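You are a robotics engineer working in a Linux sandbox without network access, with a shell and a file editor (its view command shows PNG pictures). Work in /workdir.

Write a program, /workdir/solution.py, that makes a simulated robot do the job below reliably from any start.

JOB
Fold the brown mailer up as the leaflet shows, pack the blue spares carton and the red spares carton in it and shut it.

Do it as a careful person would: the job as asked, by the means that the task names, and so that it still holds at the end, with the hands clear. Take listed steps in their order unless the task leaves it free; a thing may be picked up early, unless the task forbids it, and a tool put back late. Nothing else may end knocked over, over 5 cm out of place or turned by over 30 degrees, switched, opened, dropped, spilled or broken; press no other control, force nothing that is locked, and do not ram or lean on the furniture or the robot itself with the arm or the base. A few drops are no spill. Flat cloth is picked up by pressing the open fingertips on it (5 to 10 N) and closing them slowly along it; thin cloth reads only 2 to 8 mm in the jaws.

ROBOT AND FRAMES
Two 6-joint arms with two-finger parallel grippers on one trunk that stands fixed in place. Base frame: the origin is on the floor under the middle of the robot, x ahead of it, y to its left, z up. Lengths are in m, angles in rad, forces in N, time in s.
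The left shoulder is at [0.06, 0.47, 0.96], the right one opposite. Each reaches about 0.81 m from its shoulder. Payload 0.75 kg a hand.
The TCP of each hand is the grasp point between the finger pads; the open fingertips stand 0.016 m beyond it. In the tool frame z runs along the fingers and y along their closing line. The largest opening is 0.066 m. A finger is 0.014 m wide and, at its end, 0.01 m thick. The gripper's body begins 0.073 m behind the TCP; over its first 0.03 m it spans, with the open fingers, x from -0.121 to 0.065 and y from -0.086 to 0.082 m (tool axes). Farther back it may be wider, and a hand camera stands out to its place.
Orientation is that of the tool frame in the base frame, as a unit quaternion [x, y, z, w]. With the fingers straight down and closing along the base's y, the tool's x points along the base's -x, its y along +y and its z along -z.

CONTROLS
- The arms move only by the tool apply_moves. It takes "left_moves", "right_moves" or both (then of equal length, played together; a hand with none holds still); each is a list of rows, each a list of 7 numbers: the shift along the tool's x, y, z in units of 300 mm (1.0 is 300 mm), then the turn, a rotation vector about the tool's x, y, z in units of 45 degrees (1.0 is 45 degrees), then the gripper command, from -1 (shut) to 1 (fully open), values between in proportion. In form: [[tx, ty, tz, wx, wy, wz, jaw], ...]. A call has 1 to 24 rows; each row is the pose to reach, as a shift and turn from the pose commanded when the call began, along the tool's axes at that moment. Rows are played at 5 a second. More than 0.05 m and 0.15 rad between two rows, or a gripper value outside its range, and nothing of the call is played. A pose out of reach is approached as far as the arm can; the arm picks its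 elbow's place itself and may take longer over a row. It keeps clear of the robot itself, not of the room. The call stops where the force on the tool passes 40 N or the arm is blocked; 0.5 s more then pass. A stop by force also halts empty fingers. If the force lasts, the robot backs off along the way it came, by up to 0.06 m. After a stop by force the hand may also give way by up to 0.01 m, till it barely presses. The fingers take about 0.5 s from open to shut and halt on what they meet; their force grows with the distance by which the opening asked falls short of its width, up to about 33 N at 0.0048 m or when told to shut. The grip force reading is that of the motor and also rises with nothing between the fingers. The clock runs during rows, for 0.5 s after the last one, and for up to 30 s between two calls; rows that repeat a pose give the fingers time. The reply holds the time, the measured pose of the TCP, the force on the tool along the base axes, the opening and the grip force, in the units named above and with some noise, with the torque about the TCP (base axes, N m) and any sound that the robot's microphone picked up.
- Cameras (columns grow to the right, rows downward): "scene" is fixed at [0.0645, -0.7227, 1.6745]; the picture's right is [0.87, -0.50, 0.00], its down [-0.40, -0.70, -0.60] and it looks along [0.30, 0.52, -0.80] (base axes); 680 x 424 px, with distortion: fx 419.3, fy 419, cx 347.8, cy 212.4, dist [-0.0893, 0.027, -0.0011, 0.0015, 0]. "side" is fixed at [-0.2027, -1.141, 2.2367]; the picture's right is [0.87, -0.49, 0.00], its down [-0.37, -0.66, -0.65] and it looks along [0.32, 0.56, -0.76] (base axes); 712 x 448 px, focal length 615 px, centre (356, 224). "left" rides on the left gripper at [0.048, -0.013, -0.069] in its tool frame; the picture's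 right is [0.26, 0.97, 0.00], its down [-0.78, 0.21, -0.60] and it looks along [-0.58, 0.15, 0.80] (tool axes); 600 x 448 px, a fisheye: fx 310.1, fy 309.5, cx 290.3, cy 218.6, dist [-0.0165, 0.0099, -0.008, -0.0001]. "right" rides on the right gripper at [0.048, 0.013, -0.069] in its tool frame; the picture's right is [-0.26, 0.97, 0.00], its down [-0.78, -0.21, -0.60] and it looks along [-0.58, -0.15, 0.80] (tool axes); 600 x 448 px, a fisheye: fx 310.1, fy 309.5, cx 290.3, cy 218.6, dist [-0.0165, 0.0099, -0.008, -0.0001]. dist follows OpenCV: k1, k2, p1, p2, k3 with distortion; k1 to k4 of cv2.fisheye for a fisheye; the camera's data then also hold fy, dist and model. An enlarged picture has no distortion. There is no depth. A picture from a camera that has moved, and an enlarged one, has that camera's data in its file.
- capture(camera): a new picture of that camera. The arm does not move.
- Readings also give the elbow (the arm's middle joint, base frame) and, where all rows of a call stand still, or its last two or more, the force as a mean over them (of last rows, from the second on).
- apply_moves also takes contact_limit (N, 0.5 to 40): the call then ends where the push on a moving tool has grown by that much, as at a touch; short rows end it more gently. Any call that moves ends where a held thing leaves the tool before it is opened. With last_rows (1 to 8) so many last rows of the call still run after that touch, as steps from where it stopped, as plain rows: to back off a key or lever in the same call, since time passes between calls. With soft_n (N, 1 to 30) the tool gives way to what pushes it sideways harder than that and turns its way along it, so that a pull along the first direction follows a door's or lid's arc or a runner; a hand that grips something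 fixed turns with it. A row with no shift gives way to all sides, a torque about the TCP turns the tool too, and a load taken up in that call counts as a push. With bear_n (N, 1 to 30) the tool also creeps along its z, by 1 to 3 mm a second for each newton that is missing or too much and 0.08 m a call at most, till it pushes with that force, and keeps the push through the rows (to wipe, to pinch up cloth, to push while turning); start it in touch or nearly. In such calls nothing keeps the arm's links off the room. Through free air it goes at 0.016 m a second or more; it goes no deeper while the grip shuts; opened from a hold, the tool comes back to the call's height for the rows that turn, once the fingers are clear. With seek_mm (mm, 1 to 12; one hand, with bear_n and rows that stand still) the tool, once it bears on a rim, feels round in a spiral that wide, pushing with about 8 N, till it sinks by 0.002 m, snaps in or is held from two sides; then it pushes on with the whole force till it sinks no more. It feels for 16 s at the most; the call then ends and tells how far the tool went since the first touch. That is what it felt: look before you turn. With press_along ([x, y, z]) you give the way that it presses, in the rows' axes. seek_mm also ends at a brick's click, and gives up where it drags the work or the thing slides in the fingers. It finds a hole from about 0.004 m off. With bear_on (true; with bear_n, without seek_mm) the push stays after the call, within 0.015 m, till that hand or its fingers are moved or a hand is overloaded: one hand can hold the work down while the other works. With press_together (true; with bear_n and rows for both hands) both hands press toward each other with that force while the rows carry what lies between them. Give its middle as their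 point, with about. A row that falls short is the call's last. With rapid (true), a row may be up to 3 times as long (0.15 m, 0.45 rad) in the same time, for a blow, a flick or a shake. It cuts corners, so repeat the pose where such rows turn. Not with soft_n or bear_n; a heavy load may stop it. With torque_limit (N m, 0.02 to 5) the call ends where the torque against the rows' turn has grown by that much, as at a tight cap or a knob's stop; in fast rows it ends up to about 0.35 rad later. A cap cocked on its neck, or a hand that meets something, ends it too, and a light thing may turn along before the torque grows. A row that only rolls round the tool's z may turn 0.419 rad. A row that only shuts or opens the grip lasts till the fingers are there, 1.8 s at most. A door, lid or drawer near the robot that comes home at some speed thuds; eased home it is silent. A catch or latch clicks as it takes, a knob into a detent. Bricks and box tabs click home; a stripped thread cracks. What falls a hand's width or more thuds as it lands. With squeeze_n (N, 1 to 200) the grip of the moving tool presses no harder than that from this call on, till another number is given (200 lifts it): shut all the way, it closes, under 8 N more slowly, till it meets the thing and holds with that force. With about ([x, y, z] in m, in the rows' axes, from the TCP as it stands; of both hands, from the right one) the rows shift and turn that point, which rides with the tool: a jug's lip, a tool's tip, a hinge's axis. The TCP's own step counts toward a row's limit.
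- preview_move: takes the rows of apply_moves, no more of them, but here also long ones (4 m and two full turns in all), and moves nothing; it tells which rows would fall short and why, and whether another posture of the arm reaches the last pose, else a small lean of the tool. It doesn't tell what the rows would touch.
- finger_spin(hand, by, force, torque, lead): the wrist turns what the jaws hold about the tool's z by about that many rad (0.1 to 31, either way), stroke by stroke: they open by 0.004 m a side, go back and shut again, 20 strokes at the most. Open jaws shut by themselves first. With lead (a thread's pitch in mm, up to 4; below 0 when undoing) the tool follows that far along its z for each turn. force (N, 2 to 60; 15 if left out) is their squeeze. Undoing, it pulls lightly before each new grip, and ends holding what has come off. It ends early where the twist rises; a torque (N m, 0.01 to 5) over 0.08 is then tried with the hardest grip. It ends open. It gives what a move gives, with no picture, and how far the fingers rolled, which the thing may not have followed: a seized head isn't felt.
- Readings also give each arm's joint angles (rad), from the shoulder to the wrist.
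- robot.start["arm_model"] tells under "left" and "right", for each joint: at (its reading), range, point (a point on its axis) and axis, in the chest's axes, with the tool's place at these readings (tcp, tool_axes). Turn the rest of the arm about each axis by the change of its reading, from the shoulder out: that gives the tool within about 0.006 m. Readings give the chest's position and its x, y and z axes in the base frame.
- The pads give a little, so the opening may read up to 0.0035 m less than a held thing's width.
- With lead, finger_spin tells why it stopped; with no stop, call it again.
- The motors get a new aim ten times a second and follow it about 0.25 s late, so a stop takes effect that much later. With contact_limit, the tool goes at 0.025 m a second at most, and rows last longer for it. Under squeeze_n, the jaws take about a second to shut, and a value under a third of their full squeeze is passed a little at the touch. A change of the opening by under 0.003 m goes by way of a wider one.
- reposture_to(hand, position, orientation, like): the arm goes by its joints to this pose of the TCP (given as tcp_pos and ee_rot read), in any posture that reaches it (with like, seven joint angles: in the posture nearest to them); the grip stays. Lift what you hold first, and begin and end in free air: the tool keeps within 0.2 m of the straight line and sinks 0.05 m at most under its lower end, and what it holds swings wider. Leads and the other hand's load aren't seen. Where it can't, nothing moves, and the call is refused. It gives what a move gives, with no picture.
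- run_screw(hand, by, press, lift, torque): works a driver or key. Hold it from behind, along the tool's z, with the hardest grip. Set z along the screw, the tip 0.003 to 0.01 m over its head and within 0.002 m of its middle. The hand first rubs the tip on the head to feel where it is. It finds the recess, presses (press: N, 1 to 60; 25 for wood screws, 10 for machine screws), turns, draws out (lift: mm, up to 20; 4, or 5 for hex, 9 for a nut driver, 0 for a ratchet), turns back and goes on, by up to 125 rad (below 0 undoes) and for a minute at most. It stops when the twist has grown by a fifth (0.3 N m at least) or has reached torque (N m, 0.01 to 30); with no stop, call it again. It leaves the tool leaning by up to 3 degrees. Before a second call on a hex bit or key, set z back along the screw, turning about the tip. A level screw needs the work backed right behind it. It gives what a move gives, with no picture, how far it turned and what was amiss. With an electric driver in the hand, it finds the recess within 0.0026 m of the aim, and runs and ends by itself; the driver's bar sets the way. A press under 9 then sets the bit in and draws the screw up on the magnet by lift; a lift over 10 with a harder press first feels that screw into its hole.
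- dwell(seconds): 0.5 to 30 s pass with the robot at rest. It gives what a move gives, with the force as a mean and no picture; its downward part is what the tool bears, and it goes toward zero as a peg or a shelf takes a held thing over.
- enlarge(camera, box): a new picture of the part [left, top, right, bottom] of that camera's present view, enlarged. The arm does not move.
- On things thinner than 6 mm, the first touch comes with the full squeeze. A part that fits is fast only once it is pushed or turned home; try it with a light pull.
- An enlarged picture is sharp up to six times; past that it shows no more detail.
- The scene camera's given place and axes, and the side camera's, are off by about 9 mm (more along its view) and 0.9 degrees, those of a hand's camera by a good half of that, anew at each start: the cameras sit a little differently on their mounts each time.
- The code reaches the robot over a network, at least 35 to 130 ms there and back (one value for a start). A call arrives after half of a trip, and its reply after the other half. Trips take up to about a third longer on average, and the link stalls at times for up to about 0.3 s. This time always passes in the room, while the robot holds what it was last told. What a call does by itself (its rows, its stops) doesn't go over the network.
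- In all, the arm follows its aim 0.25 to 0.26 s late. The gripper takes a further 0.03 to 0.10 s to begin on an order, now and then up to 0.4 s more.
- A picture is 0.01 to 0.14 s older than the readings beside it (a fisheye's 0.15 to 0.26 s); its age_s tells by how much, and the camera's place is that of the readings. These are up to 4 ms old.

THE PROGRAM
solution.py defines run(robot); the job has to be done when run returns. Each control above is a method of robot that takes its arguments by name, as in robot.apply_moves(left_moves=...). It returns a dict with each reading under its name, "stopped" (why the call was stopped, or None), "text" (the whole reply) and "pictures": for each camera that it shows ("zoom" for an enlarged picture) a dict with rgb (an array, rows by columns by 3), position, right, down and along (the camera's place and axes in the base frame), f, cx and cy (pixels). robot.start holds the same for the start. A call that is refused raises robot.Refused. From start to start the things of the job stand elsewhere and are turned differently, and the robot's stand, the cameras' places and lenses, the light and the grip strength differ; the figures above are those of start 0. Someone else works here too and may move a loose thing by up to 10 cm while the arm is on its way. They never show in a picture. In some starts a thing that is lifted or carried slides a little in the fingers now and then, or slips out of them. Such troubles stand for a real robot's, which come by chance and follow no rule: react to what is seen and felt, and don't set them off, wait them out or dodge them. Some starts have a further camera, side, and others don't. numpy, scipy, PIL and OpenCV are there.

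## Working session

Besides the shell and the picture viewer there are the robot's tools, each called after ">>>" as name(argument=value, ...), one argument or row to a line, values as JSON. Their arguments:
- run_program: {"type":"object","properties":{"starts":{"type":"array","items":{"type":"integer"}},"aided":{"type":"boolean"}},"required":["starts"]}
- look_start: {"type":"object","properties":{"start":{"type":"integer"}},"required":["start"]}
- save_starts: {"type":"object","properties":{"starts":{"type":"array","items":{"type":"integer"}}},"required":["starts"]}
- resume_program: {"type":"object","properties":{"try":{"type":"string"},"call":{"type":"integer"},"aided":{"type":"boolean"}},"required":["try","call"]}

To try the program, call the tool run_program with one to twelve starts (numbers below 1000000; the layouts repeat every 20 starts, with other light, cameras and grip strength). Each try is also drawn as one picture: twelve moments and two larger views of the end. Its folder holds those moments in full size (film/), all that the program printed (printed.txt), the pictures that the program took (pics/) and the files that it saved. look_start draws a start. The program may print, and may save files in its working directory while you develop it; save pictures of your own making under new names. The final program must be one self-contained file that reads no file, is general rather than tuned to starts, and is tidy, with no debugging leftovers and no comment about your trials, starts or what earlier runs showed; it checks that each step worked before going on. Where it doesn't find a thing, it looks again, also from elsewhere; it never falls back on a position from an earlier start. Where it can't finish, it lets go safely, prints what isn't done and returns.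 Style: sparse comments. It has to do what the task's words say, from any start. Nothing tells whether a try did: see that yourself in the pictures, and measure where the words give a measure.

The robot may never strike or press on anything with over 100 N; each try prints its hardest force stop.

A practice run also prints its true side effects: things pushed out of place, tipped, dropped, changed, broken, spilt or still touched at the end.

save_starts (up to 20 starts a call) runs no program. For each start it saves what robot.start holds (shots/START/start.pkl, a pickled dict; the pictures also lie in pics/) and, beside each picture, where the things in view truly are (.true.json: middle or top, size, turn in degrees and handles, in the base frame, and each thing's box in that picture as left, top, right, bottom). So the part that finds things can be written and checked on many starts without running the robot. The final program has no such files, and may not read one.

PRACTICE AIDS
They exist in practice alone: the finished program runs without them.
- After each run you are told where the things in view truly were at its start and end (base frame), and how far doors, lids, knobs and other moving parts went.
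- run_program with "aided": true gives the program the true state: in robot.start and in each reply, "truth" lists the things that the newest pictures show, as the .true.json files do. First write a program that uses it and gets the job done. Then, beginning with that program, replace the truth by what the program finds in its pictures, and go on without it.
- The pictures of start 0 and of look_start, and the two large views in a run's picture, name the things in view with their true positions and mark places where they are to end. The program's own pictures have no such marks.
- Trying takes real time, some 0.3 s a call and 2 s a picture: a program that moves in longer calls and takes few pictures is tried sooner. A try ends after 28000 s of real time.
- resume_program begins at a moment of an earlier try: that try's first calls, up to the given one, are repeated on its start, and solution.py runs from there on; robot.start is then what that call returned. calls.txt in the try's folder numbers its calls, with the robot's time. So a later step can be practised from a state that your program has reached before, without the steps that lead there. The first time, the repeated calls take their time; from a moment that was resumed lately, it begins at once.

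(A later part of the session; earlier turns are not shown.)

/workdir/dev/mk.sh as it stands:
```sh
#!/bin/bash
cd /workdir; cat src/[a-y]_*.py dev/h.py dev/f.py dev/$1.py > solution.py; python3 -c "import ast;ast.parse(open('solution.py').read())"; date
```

```bash
cd /workdir; sed -n '268,280p' runs/064_start112/calls.txt | cut -c1-400
```

```text
268 583.0 s apply_moves
269 586.7 s apply_moves
270 586.7 s enlarge
271 588.8 s apply_moves
272 588.8 s enlarge
273 594.4 s apply_moves
274 595.5 s apply_moves
275 599.9 s apply_moves
276 601.3 s reposture_to
277 602.0 s reposture_to
278 602.8 s apply_moves
279 602.9 s enlarge
280 606.7 s apply_moves
```

```bash
cd /workdir; for s in 102 117; do echo == $s; grep -B4 -A4 'force on the tool' runs/064_start$s/log.txt | cut -c1-330; done; echo; for s in 101 103 104 112; do echo == $s; grep -E -A2 '^ > drag' runs/064_start$s/log.txt | cut -c1-150 | sed -E 's/b\[.*\] r\[[^]]*\]//' | grep -v '^--'; done
```

```text
== 102
## o030 127 OK 0.81 at [381, 129, 22] moved [0, 0, 0]  err -1 -1 -0 B=87 F=89 T=3 lBE=-11 lFE=-18 rBE=-10 rFE=-18
   c031 blue True  [488.0, -160.0, 26.0] true (array([ 483., -155.,  748.]), 30.0, 0)
   c032 red True  [585.0, -136.0, 94.0] true (array([ 581., -140.,  748.]), 97.0, 0)
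 > drag [370.0, 60.0, 0.0]
   TEXT 130 stopped in row 4 (left hand): the force on the tool passed its limit at 40 N (the readings are from after the stop); the commanded pose is now the measured one
   w033 STOPPED a move was cut short l [7.2, 180.8, 5.5] e [0.0, 0.0, 0.0] w 0.0 g 0.1 lBE=-9 lFE=-18 rBE=-9 rFE=-18  | box err -3 -5 -1.4 tilt 0
   detour right [445.3, -44.4, 749.5]
   detour left [318.2, 299.2, 745.5]
## o034 143 OK 0.83 at [379, 126, 21] moved [-1, -4, -2]  err -0 -2 0 B=86 F=89 Lid=3 T=4 lBE=-10 lFE=-18 rBE=-10 rFE=-18
== 117
== start_back
   c004 blue True  [591.0, -91.0, 286.0] true (array([ 591., -102.,  748.]), -75.0, 0)
   c005 red True  [668.0, -171.0, 34.0] true (array([ 666., -180.,  748.]), 34.0, 0)
 > drag [420.5, 87.3, 1453.1]
   TEXT 30 stopped in row 20 (left hand): the force on the tool passed its limit at 40 N (the readings are from after the stop); the commanded pose is now the measured one
   w006 STOPPED a move was cut short l [152.2, -263.4, 4.8] e [0.0, 0.0, 0.0] w 0.5 g 0.5   | box err 33 60 -33.7 tilt 0
   detour left [435.0, 310.3, 744.3]
   detour right [347.4, -3.2, 743.8]
## o007 43 OK 0.85 at [402, 77, 104] moved [32, 64, -33]  err 1 -5 -0 
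--
## o046 170 OK 0.77 at [382, 128, 23] moved [1, 1, 0]  err 2 -6 -0 B=86 F=88 lBE=-9 lFE=-16 rBE=-9 rFE=-17
   c047 blue True  [606.0, -126.0, 290.0] true (array([ 605., -135.,  748.]), -70.0, 0)
   c048 red True  [671.0, -168.0, 35.0] true (array([ 666., -180.,  748.]), 34.0, 0)
 > drag [370.0, 60.0, 0.0]
   TEXT 173 stopped in row 5 (left hand): the force on the tool passed its limit at 40 N (the readings are from after the stop); the commanded pose is now the measured one
   w049 STOPPED a move was cut short l [12.1, 173.7, 5.3] e [0.0, 0.0, 0.0] w 0.0 g 0.0 lBE=-8 lFE=-16 rBE=-8 rFE=-16  | box err 2 -15 -4.2 tilt 0
   detour right [437.6, -59.0, 747.8]
   detour left [324.9, 291.9, 744.8]
## o050 186 OK 0.81 at [382, 117, 20] moved [0, -10, -3]  err 2 -5 -0 B=85 F=88 Lid=3 lBE=-9 lFE=-17 rBE=-9 rFE=-17

== 101
 > drag [355.0, 135.0, 349.1]
   w006 slid  r [19.3, -233.3, 4.4] e [1.2, -0.9, 0.5] w 0.0 g 22.8   | box err -15 -43 9.8 tilt 0
## o007 36 OK 0.98 at [368, 149, 15] moved [13, 14, -5]  err 1 2 0 
 > drag [355.0, 135.0, 349.1]
   w010 slid  r [1.5, -195.7, 3.4] e [0.8, -1.9, 0.4] w 0.1 g 24.7   | box err -5 -9 3.1 tilt 0
## o011 45 OK 0.99 at [361, 138, 18] moved [6, 3, -2]  err 2 2 -0 
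 > drag [385.0, 125.0, 349.1]
   w020 slid  r [21.6, -201.2, 3.2] e [-2.1, 4.1, 0.2] w 0.0 g 23.3   | box err 19 -9 1.9 tilt 0
## o021 77 OK 0.97 at [380, 130, 20] moved [-5, 5, 0]  err 2 1 0 B=25 Lid=3
 > drag [370.0, 60.0, 0.0]
   w035 slid  r [-109.0, -228.9, 3.5] e [1.1, -0.7, 0.5] w 0.0 g 24.1 lBE=-8 lFE=-13 rBE=-8 rFE=-13  | bo
## o036 144 OK 0.87 at [390, 71, 7] moved [20, 11, 7]  err 1 2 0 B=79 F=87 lBE=-8 lFE=-14 rBE=-9 rFE=-14
 > drag [370.0, 60.0, 0.0]
   w039 slid  r [-41.8, -191.1, 3.5] e [0.8, 0.2, 0.5] w 0.2 g 26.0 lBE=-8 lFE=-13 rBE=-8 rFE=-13  | box 
## o040 153 OK 0.84 at [380, 63, 3] moved [10, 3, 3]  err 2 2 1 B=78 F=88 lBE=-9 lFE=-14 rBE=-9 rFE=-14
 > drag [370.0, 60.0, 0.0]
   w062 slid  r [-30.5, -186.6, 3.5] e [1.2, -0.7, 0.5] w 0.0 g 25.5 lBE=95 lFE=97 rBE=93 rFE=100  | box 
## o063 232 OK 0.84 at [379, 61, 3] moved [9, 1, 3]  err 2 1 0 B=84 F=88 lBE=94 lFE=97 rBE=93 rFE=101
== 103
 > drag [355.0, 135.0, 349.1]
   w010 slid  r [-83.9, -184.4, 7.0] e [1.6, -1.1, 1.7] w 0.0 g 25.4   | box err -59 -30 -4.5 tilt 0
## o011 49 OK 0.98 at [379, 140, 15] moved [24, 5, -5]  err 4 -3 -0 
 > drag [355.0, 135.0, 349.1]
   w014 slid  r [-6.9, -182.7, 4.8] e [1.9, -1.1, 1.8] w 0.2 g 25.3   | box err -7 -5 1.8 tilt 0
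## o015 58 OK 0.98 at [366, 138, 17] moved [11, 3, -3]  err 6 -3 0 
 > drag [385.0, 125.0, 349.1]
   w024 slid  r [20.4, -197.3, 5.0] e [-2.4, 5.6, 2.0] w 0.0 g 23.7   | box err 19 -11 2.1 tilt 0
## o025 90 OK 0.99 at [381, 131, 19] moved [-4, 6, -1]  err 5 -3 -0 B=22
 > drag [370.0, 60.0, 0.0]
   w037 slid  r [-99.7, -232.2, 5.6] e [2.3, 0.5, 1.6] w 0.1 g 23.2 lBE=-4 lFE=-14 rBE=-4 rFE=-14  | box e
## o038 145 OK 0.83 at [381, 69, 4] moved [11, 9, 4]  err 4 -2 -0 B=78 F=88 T=4 lBE=-4 lFE=-14 rBE=-5 rFE=-15
 > drag [370.0, 60.0, 0.0]
   w041 slid  r [-23.6, -191.2, 4.5] e [0.5, 0.7, 1.5] w 0.2 g 25.3 lBE=-4 lFE=-14 rBE=-4 rFE=-14  | box e
## o042 154 OK 0.85 at [372, 62, 1] moved [2, 2, 1]  err 5 -3 -0 B=78 F=88 T=6 lBE=-5 lFE=-14 rBE=-5 rFE=-15
 > drag [370.0, 60.0, 0.0]
   w064 slid  r [-11.0, -185.5, 4.6] e [3.2, 0.2, 1.6] w 0.1 g 25.8 lBE=92 lFE=96 rBE=92 rFE=100  | box er
## o065 234 OK 0.79 at [376, 62, 1] moved [6, 2, 1]  err 5 -3 -0 B=83 F=88 lBE=90 lFE=96 rBE=96(92) rFE=101
== 104
 > drag [355.0, 135.0, 349.1]
   w010 slid  r [103.0, -129.1, 3.8] e [-2.2, -0.3, 0.8] w 0.2 g 16.2   | box err 33 30 13.9 tilt 0
## o011 49 OK 0.97 at [345, 126, 14] moved [-10, -9, -6]  err 3 -3 0 
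 > drag [355.0, 135.0, 349.1]
   w014 slid  r [28.5, -175.3, 3.7] e [-3.0, 1.4, 0.7] w 0.0 g 16.8   | box err 11 5 4.0 tilt 0
## o015 58 OK 0.98 at [353, 134, 19] moved [-2, -1, -1]  err 3 -3 -1 
 > drag [385.0, 125.0, 349.1]
   w024 slid  r [27.5, -200.3, 3.9] e [-1.9, 4.8, 0.9] w 0.0 g 14.9   | box err 27 -11 1.2 tilt 0
## o025 90 OK 0.96 at [379, 129, 20] moved [-6, 4, 0]  err 3 -3 0 B=24 Lid=5 T=3
 > drag [370.0, 60.0, 0.0]
   w039 slid  r [-103.3, -230.0, 3.7] e [2.2, -0.7, 0.7] w 0.0 g 16.6 lBE=-8 lFE=-14 rBE=-8 rFE=-14  | box 
## o040 155 OK 0.85 at [389, 71, 7] moved [19, 11, 7]  err 3 -3 -0 B=80 F=87 Lid=4 lBE=-8 lFE=-14 rBE=-9 rFE=-14
 > drag [370.0, 60.0, 0.0]
   w043 slid  r [-42.9, -191.5, 3.8] e [0.4, -0.3, 0.8] w 0.2 g 14.9 lBE=-8 lFE=-14 rBE=-8 rFE=-14  | box e
## o044 164 OK 0.82 at [382, 65, 4] moved [12, 5, 4]  err 2 -4 0 B=79 F=87 Lid=4 lBE=-8 lFE=-14 rBE=-9 rFE=-14
 > drag [370.0, 60.0, 0.0]
   w047 slid  r [-23.8, -188.3, 3.9] e [1.3, -1.0, 0.9] w 0.0 g 15.5 lBE=-8 lFE=-14 rBE=-8 rFE=-14  | box e
## o048 173 OK 0.86 at [377, 62, 2] moved [7, 2, 2]  err 3 -3 -0 B=79 F=87 Lid=4 lBE=-8 lFE=-14 rBE=-9 rFE=-14
 > drag [370.0, 60.0, 0.0]
   w070 slid  r [-25.7, -185.2, 3.8] e [2.2, -0.5, 0.8] w 0.2 g 15.8 lBE=94 lFE=98 rBE=93 rFE=99  | box err
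## o071 252 OK 0.84 at [377, 61, 2] moved [7, 1, 2]  err 2 -3 -0 B=85 F=88 Lid=5 lBE=95 lFE=98 rBE=95 rFE=100
== 112
 > drag [355.0, 135.0, 349.1]
   w006 slid  r [36.8, -240.5, 5.2] e [1.8, -0.9, 1.3] w 0.0 g 25.3   | box err -30 -53 15.5 tilt 0
## o007 36 OK 0.97 at [378, 152, 371] moved [23, 17, -9]  err -3 1 1 
 > drag [355.0, 135.0, 349.1]
   w010 slid  r [1.7, -194.1, 4.3] e [-0.2, -0.1, 1.3] w 0.0 g 26.1   | box err -15 -11 5.6 tilt 0
## o011 45 OK 0.99 at [365, 141, 377] moved [10, 6, -3]  err -2 0 0 
 > drag [385.0, 125.0, 349.1]
   w018 slid  r [22.7, -201.5, 4.2] e [-1.2, 3.5, 1.2] w 0.1 g 25.8   | box err 15 -8 2.0 tilt 0
## o019 69 OK 0.98 at [382, 132, 379] moved [-3, 7, -1]  err -2 0 -0 B=25
 > drag [370.0, 60.0, 0.0]
   w031 slid  r [-106.7, -232.0, 3.9] e [1.1, -0.5, 0.9] w 0.0 g 25.2 lBE=-8 lFE=-13 rBE=-8 rFE=-13  | box 
## o032 126 OK 0.89 at [391, 71, 367] moved [21, 11, 7]  err -2 1 -0 B=79 F=87 lBE=-8 lFE=-13 rBE=-9 rFE=-13
 > drag [370.0, 60.0, 0.0]
   w035 slid  r [-44.0, -190.8, 3.9] e [1.5, -0.4, 0.9] w 0.0 g 26.2 lBE=-8 lFE=-13 rBE=-8 rFE=-13  | box e
## o036 135 OK 0.86 at [383, 63, 364] moved [13, 3, 4]  err -2 1 1 B=79 F=87 lBE=-8 lFE=-13 rBE=-8 rFE=-14
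 > drag [370.0, 60.0, 0.0]
   w039 slid  r [-25.1, -185.5, 4.0] e [2.0, 0.0, 1.0] w 0.0 g 22.9 lBE=-8 lFE=-13 rBE=-8 rFE=-13  | box er
## o040 144 OK 0.83 at [380, 61, 363] moved [10, 1, 3]  err -2 1 -0 B=79 F=87 lBE=-8 lFE=-13 rBE=-8 rFE=-14
 > drag [370.0, 60.0, 0.0]
   w062 slid  r [-32.0, -184.4, 4.0] e [0.8, -0.2, 1.0] w 0.2 g 24.4 lBE=95 lFE=97 rBE=94 rFE=99  | box err
## o063 223 OK 0.82 at [380, 60, 362] moved [10, 0, 2]  err -2 1 1 B=84 F=88 T=-3 lBE=95 lFE=99 rBE=94 rFE=100
```

```bash
cd /workdir; cat dev/dry2.py; diff src_ctx9a/h_run.py src/h_run.py | grep -A30 'def drag' | head -70; ls runs | head -80 | tr '\n' ' '
```

```text
"""dry run of the whole job on saved starts. usage: dry2.py start [v]"""
import sys,json,glob
A=sys.argv[1:]; sys.argv=sys.argv[:1]; __name__='x'
exec(open('/workdir/dev/dry.py').read())
def truth(s):
    T={}
    for f in glob.glob('/workdir/shots/%d/**/*.true.json'%s,recursive=True):
        d=json.load(open(f)); d=d if isinstance(d,list) else d.get('things',d)
        for t in d: T[t['name']]=t
    return T
def fake(j,n):
    k=n if isinstance(n,str) else n[0]; a=j.angles.get(n,0)
    return {'back':25 if a<16 else 86 if a<50 else 76 if j.angles.get(('back ear',RIGHT),0)<50 or j.last=='fold_ear' else 87,'front':30 if a<16 else 87 if j.last!='fold_ear' else 72,'front ear':96,'back ear':93,'outer':18,'wing':101,'tuck':103,'lid':90}[k]
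Dev.fake=fake; Dev.capture=Dev.see=lambda *a:None
VERB='v' in A; _play=play; _log=log
def log(*a):
    if a[0]==' >': J.last=a[1]
    if 'STOPPED' in str(a[:2]): print(a)
    if a[0]=='   detour': a=a+(J.stage,J.last)
    if VERB or a[0] in('FAILED',) or a[1] in('slide_to','stow') or (a[1]=='drag' and abs(wrap(J.place[2]))>.75): print('  #',*[np.round(x).astype(int).tolist() if isinstance(x,np.ndarray) else round(x,2) if isinstance(x,float) else x for x in a if np.ndim(x)<2])
def quiet(j,rows,**o):
    n=max(len(j.arm[s].trace) for s in rows); hh=(999,)
    for k in list(range(0,n,2))+[n-1]:
        cur={s:(j.arm[s].trace[min(k,len(j.arm[s].trace)-1)] if s in rows and j.arm[s].trace else (j.arm[s].q,j.arm[s].jaw)) for s in SIDES}
        T={s:j.arm[s].forward(cur[s][0]+j.arm[s].offsets) for s in SIDES}
        if np.linalg.norm(T[1][:3,3]-T[-1][:3,3])<.33: hh=min(hh,hh_gap(T[LEFT],cur[LEFT][1],T[RIGHT],cur[RIGHT][1]))
    for s in rows:
        for q,_ in j.arm[s].trace[::2]:
            P=carry(j.arm[s].forward(q+j.arm[s].offsets)@TO_TIP,HULL); m=np.min(P[P[:,2]<.843,0],initial=1)
            if m<.183: print('  BENCH',NAME[s],round(m,3),j.stage,j.last); break
    if hh[0]<15: print('  HH',hh,j.stage,j.last,list(rows))
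    for s in rows:
        a=j.arm[s]; a.sent=rows[s][-1][0] if rows[s][-1] else a.sent; a.joints=a.q.copy(); a.reading=a.forward(a.q); a.width=(a.jaw+1)*.033; a.trace=[]
    return True
def play2(j,rows,*aa,**o):
    r=(_play if VERB and (len(A)<3 or j.stage in A[2:]) else quiet)(j,rows)
    for s in rows:
        if j.arm[s].jaw==SHUT: j.arm[s].width=.005 if j.last!='stow' else .037
    if j.last=='pinch_side': j.clicks+=1
    return r
Hands.play=play2; play=play2
_stow=Dev.stow
def stow(j,c,h,v):
    _stow(j,c,h,v); j.packed[c]=np.r_[-.01,v/1000,0]; del j.cartons[c]
Dev.stow=stow
LASTQ=[None]; _solve=Arm.solve
def solve(a,tip,q):
    r=_solve(a,tip,q); LASTQ[0]=(a.name,tip[:3,3].round(3).tolist(),np.degrees(r[0]).round().astype(int).tolist(),round(r[1],4)); return r
Arm.solve=solve
def _tr(j,side,tag,pic=False):
    if 'STOPPED' in tag: print('  STOPPED',j.stage,j.last,LASTQ[0]); raise Failed(tag)
Dev.trace=_tr
_ps=Folder.pad_stance
def pad_stance(j,side,path,*a):
    R=_ps(j,side,path,*a)
    if R is not None and len(path)==3 and 'p' in A: print('     pad',NAME[side],path[[0,-1],:2].round(2).tolist(),'facing %d lean %d'%(np.degrees(np.arctan2(-R[1,0],-R[0,0])),np.degrees(np.arcsin(-R[2,0]))))
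    return R
Folder.pad_stance=pad_stance
def main(s,moved=None):
    global J
    T=truth(s); Fake.start=pickle.load(open('/workdir/shots/%d/start.pkl'%s,'rb')); J=j=Dev(Spy(Fake())); j.last=''; j.stage='get_ready'
    for c in CARTONS: t=T[c+' spares carton']; TRUE[c]=np.r_[t['centre'][:2],np.radians(t['yaw'])]
    M=T['brown mailer']; j.place=np.r_[M['centre'][:2],wrap(np.radians(M['yaw']+90))]
    j.find_blank=j.calibrate=lambda:None; print('start',s,j.place.round(2),*[TRUE[c].round(2) for c in CARTONS])
    for st in j.steps():
        j.stage=st.__name__
        if VERB: print('==',j.stage)
        try: st()
        except Failed as e:
            import traceback; tb=traceback.extract_tb(e.__traceback__)
            print('  FAILED',j.stage,j.last,e,[(t.name,t.lineno) for t in tb if t.name not in('main','g','until','attempt')][-6:],LASTQ[0]); break
for s in (range(20) if A[0]=='all' else [int(x) for x in A[0].split(',')]): main(s)
002_start5 003_start5 004_start5 005_start13 006_start13 007_start13 008_start13 009_start13 010_start13 011_start13 012_start19 013_start19 014_start19 015_start19 016_start19 017_start10 017_start19 018_start19 019_start19 020_start19 021_start19 022_start19 023_start19 024_start19 025_start19 026_start19 027_start19 028_start19 029_start19 030_start19 031_start19 032_start19 033_start19 034_start19 035_start19 036_start19 037_start19 038_start19 039_start19 040_start19 041_start19 042_start19 043_start19 044_start19 045_start19 046_start19 047_start19 048_start19 049_start19 050_start19 051_start19 052_start19 053_start19 054_start19 055_start19 056_start19 057_start19 058_start19 059_start19 060_start19 061_start19 062_start19 063_start0 063_start11 063_start14 063_start3 063_start6 063_start8 064_start101 064_start102 064_start103 064_start104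 064_start106 064_start108 064_start111 064_start112 064_start114 064_start117 
```

```bash
cd /workdir; grep -n -A42 'def drag' src_ctx9a/h_run.py | head -70; for s in 0 3 11; do echo == $s; grep -E -A2 '^ > drag' runs/063_start$s/log.txt | cut -c1-120 | grep -E '^ >|^##'; done; grep -E -A4 '^ > slide_to' runs/064_start*/log.txt | grep -E 'slide_to|slid' | sed -E 's/runs.064_//; s/ e \[.*//' | cut -c1-140
```

```text
121:    def drag(self, goal):
122-        """Slides the blank with two hands: on its side walls, or for a turn on whatever lies left and right."""
123-        frames = [flat_pose(*(self.place + apart(self.place, goal) * share), 0) for share in (0, 0.5, 1)]
124-        spots = mirrored([(0, 184)] + ([] if self.angles else [(0, 122), (-85, 68), (80, 68), (180, 60), (235, 40)]))
125-        paths = np.array([carry(frame, np.pad(spots, ((0, 0), (0, 1))) / 1000)[:, :2] for frame in frames])
126-
127-        def grip(side):
128-            away = paths - self.arm[side].shoulder[:2]
129-            far = np.linalg.norm(away, axis=2).max(0)
130-            k = np.argmax(side * paths[1, :, 1] - 4 * np.maximum(far - 0.66, 0) - 4 * np.maximum(0.24 - paths[..., 0].min(0), 0))
131-            R = turn([0, 0, np.arctan2(*away[1, k, ::-1])]) @ stance(85 * side, np.interp(far[k], [0.5, 0.7], [10, 36]))
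132-            return self.press(side, *spots[k], frames[1][:3, :3].T @ R, 6)
133-
134-        self.move({side: grip(side) for side in SIDES})
135-        self.tow(SIDES, goal, 2.5, 6)
136-        self.move({side: [self.rise(side, 0), self.rise(side, 12, step=4), self.rise(side, 135)] for side in SIDES})
137-        self.way_out = {side: [] for side in SIDES}
138-        self.go_home(*SIDES)
139-
140-    def shift(self, goal):
141-        """Slides the box by its pinched front wall."""
142-        walls = [carry(flat_pose(*place, 0), [-0.05, 0, 0])[:2] for place in (self.place, goal)]
143-        side = RIGHT if np.linalg.norm(walls - self.arm[RIGHT].shoulder[:2], axis=1).max() < 0.6 else LEFT
144-        if side == LEFT:
145-            self.move({RIGHT: [Waypoint(pose(p=(0, -0.14, 0)) @ self.home(RIGHT).tip)]})
146-        self.move({side: self.hold_front(side, -90, 2)})
147-        if self.arm[side].width > 0.0005:
148-            self.tow([side], goal, 0.7, 2)
149-        self.go_home(side)
150-        self.go_home(-side)
151-
152-    # ------------------------------------------------------------ the leaflet's steps
153-
154-    def get_ready(self):
155-        self.find_blank()
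156-        self.calibrate()
157-        self.go_home(*SIDES)
158-        self.look(*SIDES)
159-        self.make_room([self.place, *stages(self.place, LID_PLACE)])
160-
161-    def start_back(self):
162-        def attempt():
163-            self.secure(LID_PLACE, RIGHT, self.hold_middle)
== 0
 > drag [355.0, 135.0, 349.1]
## o006 36 OK 0.99 at [359, 135, 19] moved [4, 0, -1]  err -3 3 0 
## o007 39 OK 0.99 at [360, 136, 19] moved [0, 1, 0]  err -3 3 0 
 > drag [385.0, 125.0, 349.1]
## o015 68 OK 0.99 at [382, 129, 20] moved [-3, 4, 0]  err -3 3 -0 B=24 Lid=4
## o016 72 OK 1.00 at [382, 129, 20] moved [0, 0, 0]  err -3 3 -0 B=23 Lid=5
 > drag [370.0, 60.0, 0.0]
## o035 151 OK 0.78 at [379, 67, 2] moved [9, 7, 2]  err -3 4 1 B=75 F=88 Lid=4 T=-3 lBE=91 rBE=-8 rFE=-16
## o036 155 OK 0.83 at [379, 67, 2] moved [0, 0, 0]  err -3 4 1 B=75 F=88 Lid=4 lBE=91 rBE=-9 rFE=-15
 > drag [370.0, 60.0, 0.0]
## o055 222 OK 0.84 at [371, 61, 1] moved [1, 1, 1]  err -3 3 0 B=84 F=88 Lid=4 lBE=91 lFE=98 rBE=93 rFE=100
## o056 226 OK 0.82 at [372, 61, 1] moved [1, 0, 0]  err -3 2 0 B=83 F=89 Lid=3 lBE=93 lFE=98 rBE=93 rFE=100
== 3
 > drag [355.0, 135.0, 349.1]
## o010 47 OK 0.96 at [368, 139, 18] moved [13, 4, -2]  err 5 -2 -0 
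## o011 50 OK 0.96 at [368, 139, 18] moved [0, 0, 0]  err 5 -2 0 
 > drag [385.0, 125.0, 349.1]
## o017 71 OK 0.94 at [381, 127, 20] moved [-4, 2, 0]  err 5 -2 -0 B=23
## o018 75 OK 0.85 at [382, 127, 20] moved [1, 0, 0]  err 4 -3 -0 B=22
== 11
 > drag [355.0, 135.0, 349.1]
## o010 46 OK 0.98 at [367, 132, 375] moved [12, -3, -5]  err -1 3 0 
## o011 49 OK 0.96 at [367, 133, 375] moved [1, 1, 0]  err -1 2 0 
start101/log.txt: > slide_to red -1 f57/l29 [496.0, -116.0]
start101/log.txt-   w093 slid b[327 88 751 -135 t0] r[504 -100 748 108 t0] r [-19.2, -230.4, 20.6]
start102/log.txt: > slide_to blue -1 f6/l0 [484.0, -152.0]
start102/log.txt-   w005 slid b[483 -155 748 30 t0] r[581 -140 748 97 t0] r [-53.4, -314.4, 18.5]
start103/log.txt: > slide_to blue -1 f6/l0 [484.0, -152.0]
start103/log.txt-   w005 slid b[490 -158 748 -36 t0] r[627 -76 748 154 t0] r [-67.8, -318.5, 19.1]
start103/log.txt: > slide_to red -1 f35/l29 [508.0, -128.0]
start103/log.txt-   w093 slid b[329 85 751 43 t0] r[526 -129 748 153 t0] r [-17.3, -252.8, 22.3]
start104/log.txt: > slide_to blue -1 f24/l20 [556.0, -68.0]
start104/log.txt-   w005 slid b[555 -73 748 98 t0] r[529 -168 748 -59 t0] r [248.5, -154.5, 20.4]
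start104/log.txt: > slide_to blue -1 f24/l20 [496.0, -116.0]
start104/log.txt-   w097 slid b[497 -119 748 98 t0] r[328 78 751 -136 t0] r [-19.5, -232.5, 20.3]
start106/log.txt: > slide_to blue -1 f6/l0 [448.0, -188.0]
start106/log.txt-   w005 slid b[451 -188 748 67 t0] r[558 -118 748 -135 t0] r [-209.5, 270.5, 17.7]
start108/log.txt: > slide_to blue 1 f-41/l39 [580.0, 4.0]
start108/log.txt-   w015 slid b[583 3 748 152 t0] r[640 -74 748 78 t0] l [178.6, -189.9, 21.5]
start108/log.txt: > slide_to blue -1 f72/l50 [448.0, -104.0]
start108/log.txt-   w091 slid b[582 3 748 152 t0] r[640 -74 748 78 t0] r [-52.6, -187.7, 15.7]
start108/log.txt: > slide_to red -1 f34/l39 [448.0, -104.0]
start108/log.txt-   w095 slid b[582 3 748 152 t0] r[537 -88 748 78 t0] r [-50.9, -190.4, 14.6]
start111/log.txt: > slide_to blue -1 f6/l0 [472.0, -164.0]
start111/log.txt-   w005 slid b[475 -160 748 -92 t0] r[667 -187 748 58 t0] r [159.8, -191.9, 16.6]
start111/log.txt: > slide_to red -1 f24/l29 [556.0, -200.0]
start111/log.txt-   w107 slid b[324 87 751 -136 t0] r[570 -192 748 60 t0] r [-31.8, -333.9, 20.0]
start114/log.txt: > slide_to blue -1 f41/l29 [592.0, -92.0]
start114/log.txt-   w005 slid b[595 -92 748 116 t0] r[545 -152 748 12 t0] r [-261.7, 23.0, 20.4]
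start114/log.txt: > slide_to blue -1 f20/l20 [508.0, -128.0]
start114/log.txt-   w103 slid b[509 -122 748 117 t0] r[326 87 751 44 t0] r [-18.3, -248.1, 19.5]
start117/log.txt: > slide_to blue -1 f17/l20 [604.0, -128.0]
start117/log.txt-   w019 slid b[604 -136 748 -71 t0] r[666 -180 748 34 t0] r [28.5, -269.1, 21.5]
start117/log.txt: > slide_to blue -1 f17/l20 [532.0, -164.0]
start117/log.txt-   w110 slid b[532 -170 748 -71 t0] r[666 -180 748 34 t0] r [-22.2, -294.1, 21.5]
start117/log.txt: > slide_to red -1 f26/l29 [532.0, -176.0]
start117/log.txt-   w119 slid b[327 78 751 -136 t0] r[552 -176 753 36 t10] r [-31.0, -300.8, 23.2]
```

```bash
cd /workdir; dev/mk.sh all; python3 dev/dry2.py 2,14 p 2>&1 | head -60; cat dev/dry.py | head -70
```

```text
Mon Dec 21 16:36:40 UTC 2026
start 2 [0.35 0.13 0.61] [ 0.42 -0.15  0.52] [ 0.58 -0.14  1.69]
  #  > slide_to blue -1 f7/l0 [496, -140]
     pad right [[0.45, -0.02], [0.42, -0.04]] facing 18 lean 10
     pad left [[0.24, 0.28], [0.29, 0.31]] facing -4 lean -20
     pad right [[0.42, -0.04], [0.45, -0.05]] facing 2 lean 0
     pad left [[0.29, 0.31], [0.32, 0.3]] facing -3 lean 0
     pad right [[0.45, -0.05], [0.37, -0.12]] facing 17 lean 0
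     pad left [[0.32, 0.3], [0.37, 0.24]] facing 8 lean 10
  #  > stow blue 0.52 32
  #  > stow red 1.55 -32.0
start 14 [0.39 0.08 2.57] [ 0.56 -0.02  2.04] [ 0.55 -0.15  0.21]
  #  > slide_to blue -1 f41/l29 [592, -92]
  #  > drag [427, 87, 1616]
     pad right [[0.43, -0.03], [0.36, -0.0]] facing 5 lean 0
     pad left [[0.22, 0.24], [0.46, 0.32]] facing -170 lean 19
  #  > drag [395, 102, 666]
     pad right [[0.5, 0.01], [0.37, -0.0]] facing 32 lean 20
     pad left [[0.38, 0.32], [0.56, 0.28]] facing -6 lean 0
     pad right [[0.51, -0.04], [0.42, -0.04]] facing 13 lean 10
     pad left [[0.28, 0.25], [0.29, 0.31]] facing 0 lean 0
     pad right [[0.42, -0.04], [0.45, -0.05]] facing 2 lean 0
     pad left [[0.29, 0.31], [0.32, 0.3]] facing -3 lean 0
     pad right [[0.45, -0.05], [0.37, -0.12]] facing 17 lean 0
     pad left [[0.32, 0.3], [0.37, 0.24]] facing 8 lean 10
  #  > stow red 0.21 32
  #  > slide_to blue -1 f20/l20 [436, -104]
  #  > stow blue 2.04 -32.0
"""dry run of solution.py: reach, wrist posture, clearances. usage: dry.py [x y yaw]"""
import os,sys,pickle; os.chdir('/workdir/v')
exec(open('/workdir/solution.py').read()); exec(open('/workdir/dev/grip.py').read())
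DRY=True
_g=np.mgrid[-110:262:4,-218:219:4].reshape(2,-1).T/1000; _g=np.column_stack([_g,np.zeros(len(_g))]); _o=PATTERN.panel_at(_g)
CP=np.vstack([_g[_o>=0],PATTERN.points]); CO=np.r_[_o[_o>=0],PATTERN.owners]
def boxdist(P,b):
    lo=np.array(b[0::2]); hi=np.array(b[1::2]); d=np.maximum(lo-P,P-hi)
    return np.where((d<0).all(1),d.max(1),np.linalg.norm(np.maximum(d,0),axis=1))
def boxpts(b,n=5): return np.stack(np.meshgrid(*[np.linspace(b[2*k],b[2*k+1],max(2,int((b[2*k+1]-b[2*k])/12)+2)) for k in range(3)]),-1).reshape(-1,3)
def parts(jaw): return {**DBODY,**dfingers((jaw+1)*33)}
def nm(n): return n if isinstance(n,str) else NAME[n[1]][0]+'.'+n[0]
def card_gap(j,T,jaw,angles=None,which=None):
    poses=PATTERN.fold(j.base,j.angles if angles is None else angles); M=poses[CO]; P=np.einsum('nij,nj->ni',M[:,:3,:3],CP)+M[:,:3,3]
    Q=carry(inverse(T),P)*1000; out=[]
    for n,b in parts(jaw).items():
        if which and not which(n): continue
        d=boxdist(Q,b); k=d.argmin(); out.append((round(d[k]-1.5),n,nm(PATTERN.names[CO[k]])))
    return min(out)
def hh_gap(Ta,ja,Tb,jb):
    P=np.vstack([boxpts(b) for b in parts(ja).values()]); Q=carry(inverse(Tb)@Ta,P/1000)*1000
    return min((round(boxdist(Q,b).min()),n) for n,b in parts(jb).items())
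def play(j,rows,*aa,**o):
    n=max(len(r) for r in rows.values()); hh=(999,); rep={}
    for k in range(n):
        cur={s:(j.arm[s].trace[min(k,len(j.arm[s].trace)-1)] if s in rows and j.arm[s].trace else (j.arm[s].q,j.arm[s].jaw)) for s in SIDES}
        T={s:j.arm[s].forward(cur[s][0]+j.arm[s].offsets) for s in SIDES}
        hh=min(hh,hh_gap(T[LEFT],cur[LEFT][1],T[RIGHT],cur[RIGHT][1]))
        for s in rows:
            P=carry(T[s],np.vstack([boxpts(b) for b in DBODY.values()])/1000)
            rep.setdefault(s,[]).append((cur[s][0],card_gap(j,T[s],cur[s][1],which=lambda n:n in DBODY),card_gap(j,T[s],cur[s][1],which=lambda n:n not in DBODY),P[:,2].min()-j.table,np.min(P[P[:,2]<.85,0],initial=.99)))
    txt=''
    for s,r in rep.items():
        Q=np.degrees([x[0] for x in r]); a=j.arm[s]
        txt+=' | %s ->%s q3>%d q4 %d..%d q5>%d q6 %d..%d body%s fing%s z%d x%.2f'%(NAME[s][0],((inverse(j.base)@a.aim)[:3,3]*1000).round().astype(int).tolist(),Q[:,2].min(),Q[:,3].min(),Q[:,3].max(),np.abs(Q[:,4]).min(),Q[:,5].min(),Q[:,5].max(),min(x[1] for x in r),min(x[2] for x in r),min(x[3] for x in r)*1000,min(x[4] for x in r))
        a.sent=rows[s][-1][0] if rows[s][-1] else a.sent; a.joints=a.q.copy(); a.reading=a.forward(a.q); a.width=(a.jaw+1)*.033; a.trace=[]
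    print('%2d hh%d'%(n,hh[0])+txt.replace("'",'').replace(', ',',')); j.reply={'stopped':None,'text':''}; return True
_rows=Arm.rows; _cmd=Arm.command
def command(a,q):
    a.trace=getattr(a,'trace',[])+[(q,a.jaw)]; return _cmd(a,q)
Arm.command=command; Arm.trace=[]; Hands.play=play; Hands.settle=lambda *a,**k:None
def jump(j,side,tip,like=None):
    a=j.arm[side]; q0=a.q; q,m=a.solve(tip,a.q if like is None else like); assert m<.002,'jump out of reach'
    for k in range(1,11): a.command(q0+(q-q0)*k/10)
    a.aim=tip; a.astray=False; play(j,{side:[0]*10})
Hands.jump=jump
def sweep(j,side,key,lo,hi):
    a=j.arm[side]; T=a.forward(a.q+a.offsets)
    print('   sweep',NAME[side],key,min((card_gap(j,T,a.jaw,{**j.angles,KEYS[key]:x},lambda n:n in DBODY),x) for x in range(lo,hi+1,4)),min((card_gap(j,T,a.jaw,{**j.angles,KEYS[key]:x},lambda n:n not in DBODY and not n.endswith('0')),x) for x in range(lo,hi+1,4)))
def _no(*a,**k): pass
watch=hand=st=sa=save=loc=snap=_no
log=lambda *a:print('   #',*a)
_load=load
def load(robot,cls,run,name):
    j=_load(robot,cls,run,name)
    if len(sys.argv)>3: j.place=np.array([float(sys.argv[1]),float(sys.argv[2]),np.radians(float(sys.argv[3]))])
    return j
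class Fake:
    start=pickle.load(open('/workdir/shots/19/start.pkl','rb')); Refused=Exception
if __name__=='__main__': run(Fake())
```

```bash
cd /workdir; for d in runs/064_* runs/063_*; do echo "== $d"; grep -E '^ > stow' -A7 $d/log.txt | grep -E 'stow|grasp|carry|TEXT| in ' | sed -E 's/ e \[[^]]*\]//; s/ g [0-9.]+.*//; s/true \(array\(//; s/ +/ /g' | cut -c1-130 | grep -E 'carry|TEXT| in ' ; done 2>/dev/null | head -90
```

```text
== runs/064_start101
 w089 carry b[327 88 754 -135 t0] r[545 -29 748 107 t0] r [-5.1, 32.7, 9.3] w 38.3
 c090 blue True in [-6.0, 32.0, 181.0] [327., 88., 751.]), -135.0, 0)
 w098 carry b[327 88 751 -135 t0] r[371 40 755 44 t0] r [-5.7, -31.6, 8.8] w 34.6
 c099 red True in [-9.0, -32.0, -1.0] [371., 40., 751.]), 44.0, 0)
== runs/064_start102
 w094 carry b[323 82 752 46 t1] r[581 -140 748 97 t0] r [-5.9, 30.1, 8.8] w 38.6
 c097 blue True in [-9.0, 30.0, 1.0] [323., 82., 751.]), 46.0, 0)
 w101 carry b[323 82 751 46 t0] r[366 39 752 50 t1] r [-6.7, -31.1, 9.9] w 35.5
 c102 red True in [-9.0, -32.0, 6.0] [366., 39., 751.]), 50.0, 0)
== runs/064_start103
 w089 carry b[329 85 755 43 t0] r[627 -76 748 154 t0] r [-6.6, 31.1, 9.7] w 38.1
 c090 blue True in [-8.0, 31.0, -0.0] [329., 85., 751.]), 43.0, 0)
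 w098 carry b[329 85 751 43 t0] r[374 38 751 -137 t0] r [-6.5, -33.8, 10.2] w 34.3
 c099 red True in [-9.0, -33.0, 179.0] [374., 38., 751.]), -137.0, 0)
== runs/064_start104
 w093 carry b[555 -72 748 98 t0] r[328 78 752 -136 t0] r [-8.3, 30.7, 5.4] w 34.6
 c094 red True in [-12.0, 31.0, 180.0] [328., 78., 751.]), -136.0, 0)
 w102 carry b[374 34 752 44 t0] r[328 78 751 -136 t0] r [-6.1, -32.5, 8.3] w 38.6
 c103 blue True in [-8.0, -32.0, 0.0] [374., 34., 751.]), 44.0, 0)
== runs/064_start106
 w101 carry b[331 82 751 44 t0] r[558 -118 748 -135 t0] r [-8.2, 31.2, 6.8] w 38.4
 c104 blue True in [-10.0, 31.0, -0.0] [331., 82., 751.]), 44.0, 0)
 w108 carry b[331 82 751 44 t0] r[376 37 753 -136 t0] r [-6.6, -32.0, 8.3] w 34.5
 c109 red True in [-8.0, -31.0, 180.0] [376., 37., 751.]), -136.0, 0)
== runs/064_start108
 w100 carry b[582 3 748 152 t0] r[331 85 756 44 t0] r [-5.3, 30.6, 9.1] w 34.3
 c101 red True in [-9.0, 31.0, -360.0] [331., 85., 751.]), 44.0, 0)
== runs/064_start111
 w103 carry b[324 87 751 -136 t0] r[667 -187 748 58 t0] r [-7.4, 33.3, 8.6] w 38.8
 c104 blue True in [-10.0, 32.0, -179.0] [324., 87., 751.]), -136.0, 0)
 w112 carry b[324 87 751 -136 t0] r[368 42 754 44 t0] r [-7.2, -31.0, 9.2] w 34.2
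 c113 red True in [-9.0, -32.0, -360.0] [368., 42., 751.]), 44.0, 0)
== runs/064_start112
== runs/064_start114
 w097 carry b[595 -92 748 116 t0] r[326 87 751 44 t0] r [-6.1, 32.4, 9.2] w 34.2
 c100 red True in [-10.0, 32.0, -0.0] [326., 87., 751.]), 44.0, 0)
 w108 carry b[371 43 753 44 t1] r[326 87 751 44 t0] r [-6.8, -30.4, 7.9] w 38.3
 c109 blue True in [-7.0, -30.0, -0.0] [371., 43., 751.]), 44.0, 0)
== runs/064_start117
 w115 carry b[327 78 755 -136 t0] r[666 -180 748 34 t0] r [-4.9, 30.6, 9.8] w 38.6
 c116 blue True in [-10.0, 31.0, 182.0] [327., 78., 751.]), -136.0, 0)
 w124 carry b[327 78 751 -136 t0] r[370 32 754 42 t0] r [-6.7, -32.1, 9.1] w 34.6
 c125 red True in [-7.0, -30.0, -1.0] [370., 33., 751.]), 42.0, 0)
== runs/063_start0
 w077 carry b[322 89 755 43 t0] r[564 -1 748 158 t0] r [-6.4, 32.0, 9.0] w 38.2
 c079 blue True in [2.0, 68.0, 176.0] [322., 89., 751.]), 43.0, 0)
 w107 carry b[322 89 751 43 t0] r[364 41 752 -137 t1] r [-7.9, -32.5, 7.3] w 34.2
 c108 red True in [-10.0, -32.0, 179.0] [364., 41., 751.]), -137.0, 0)
== runs/063_start11
== runs/063_start14
== runs/063_start3
== runs/063_start6
== runs/063_start8
```

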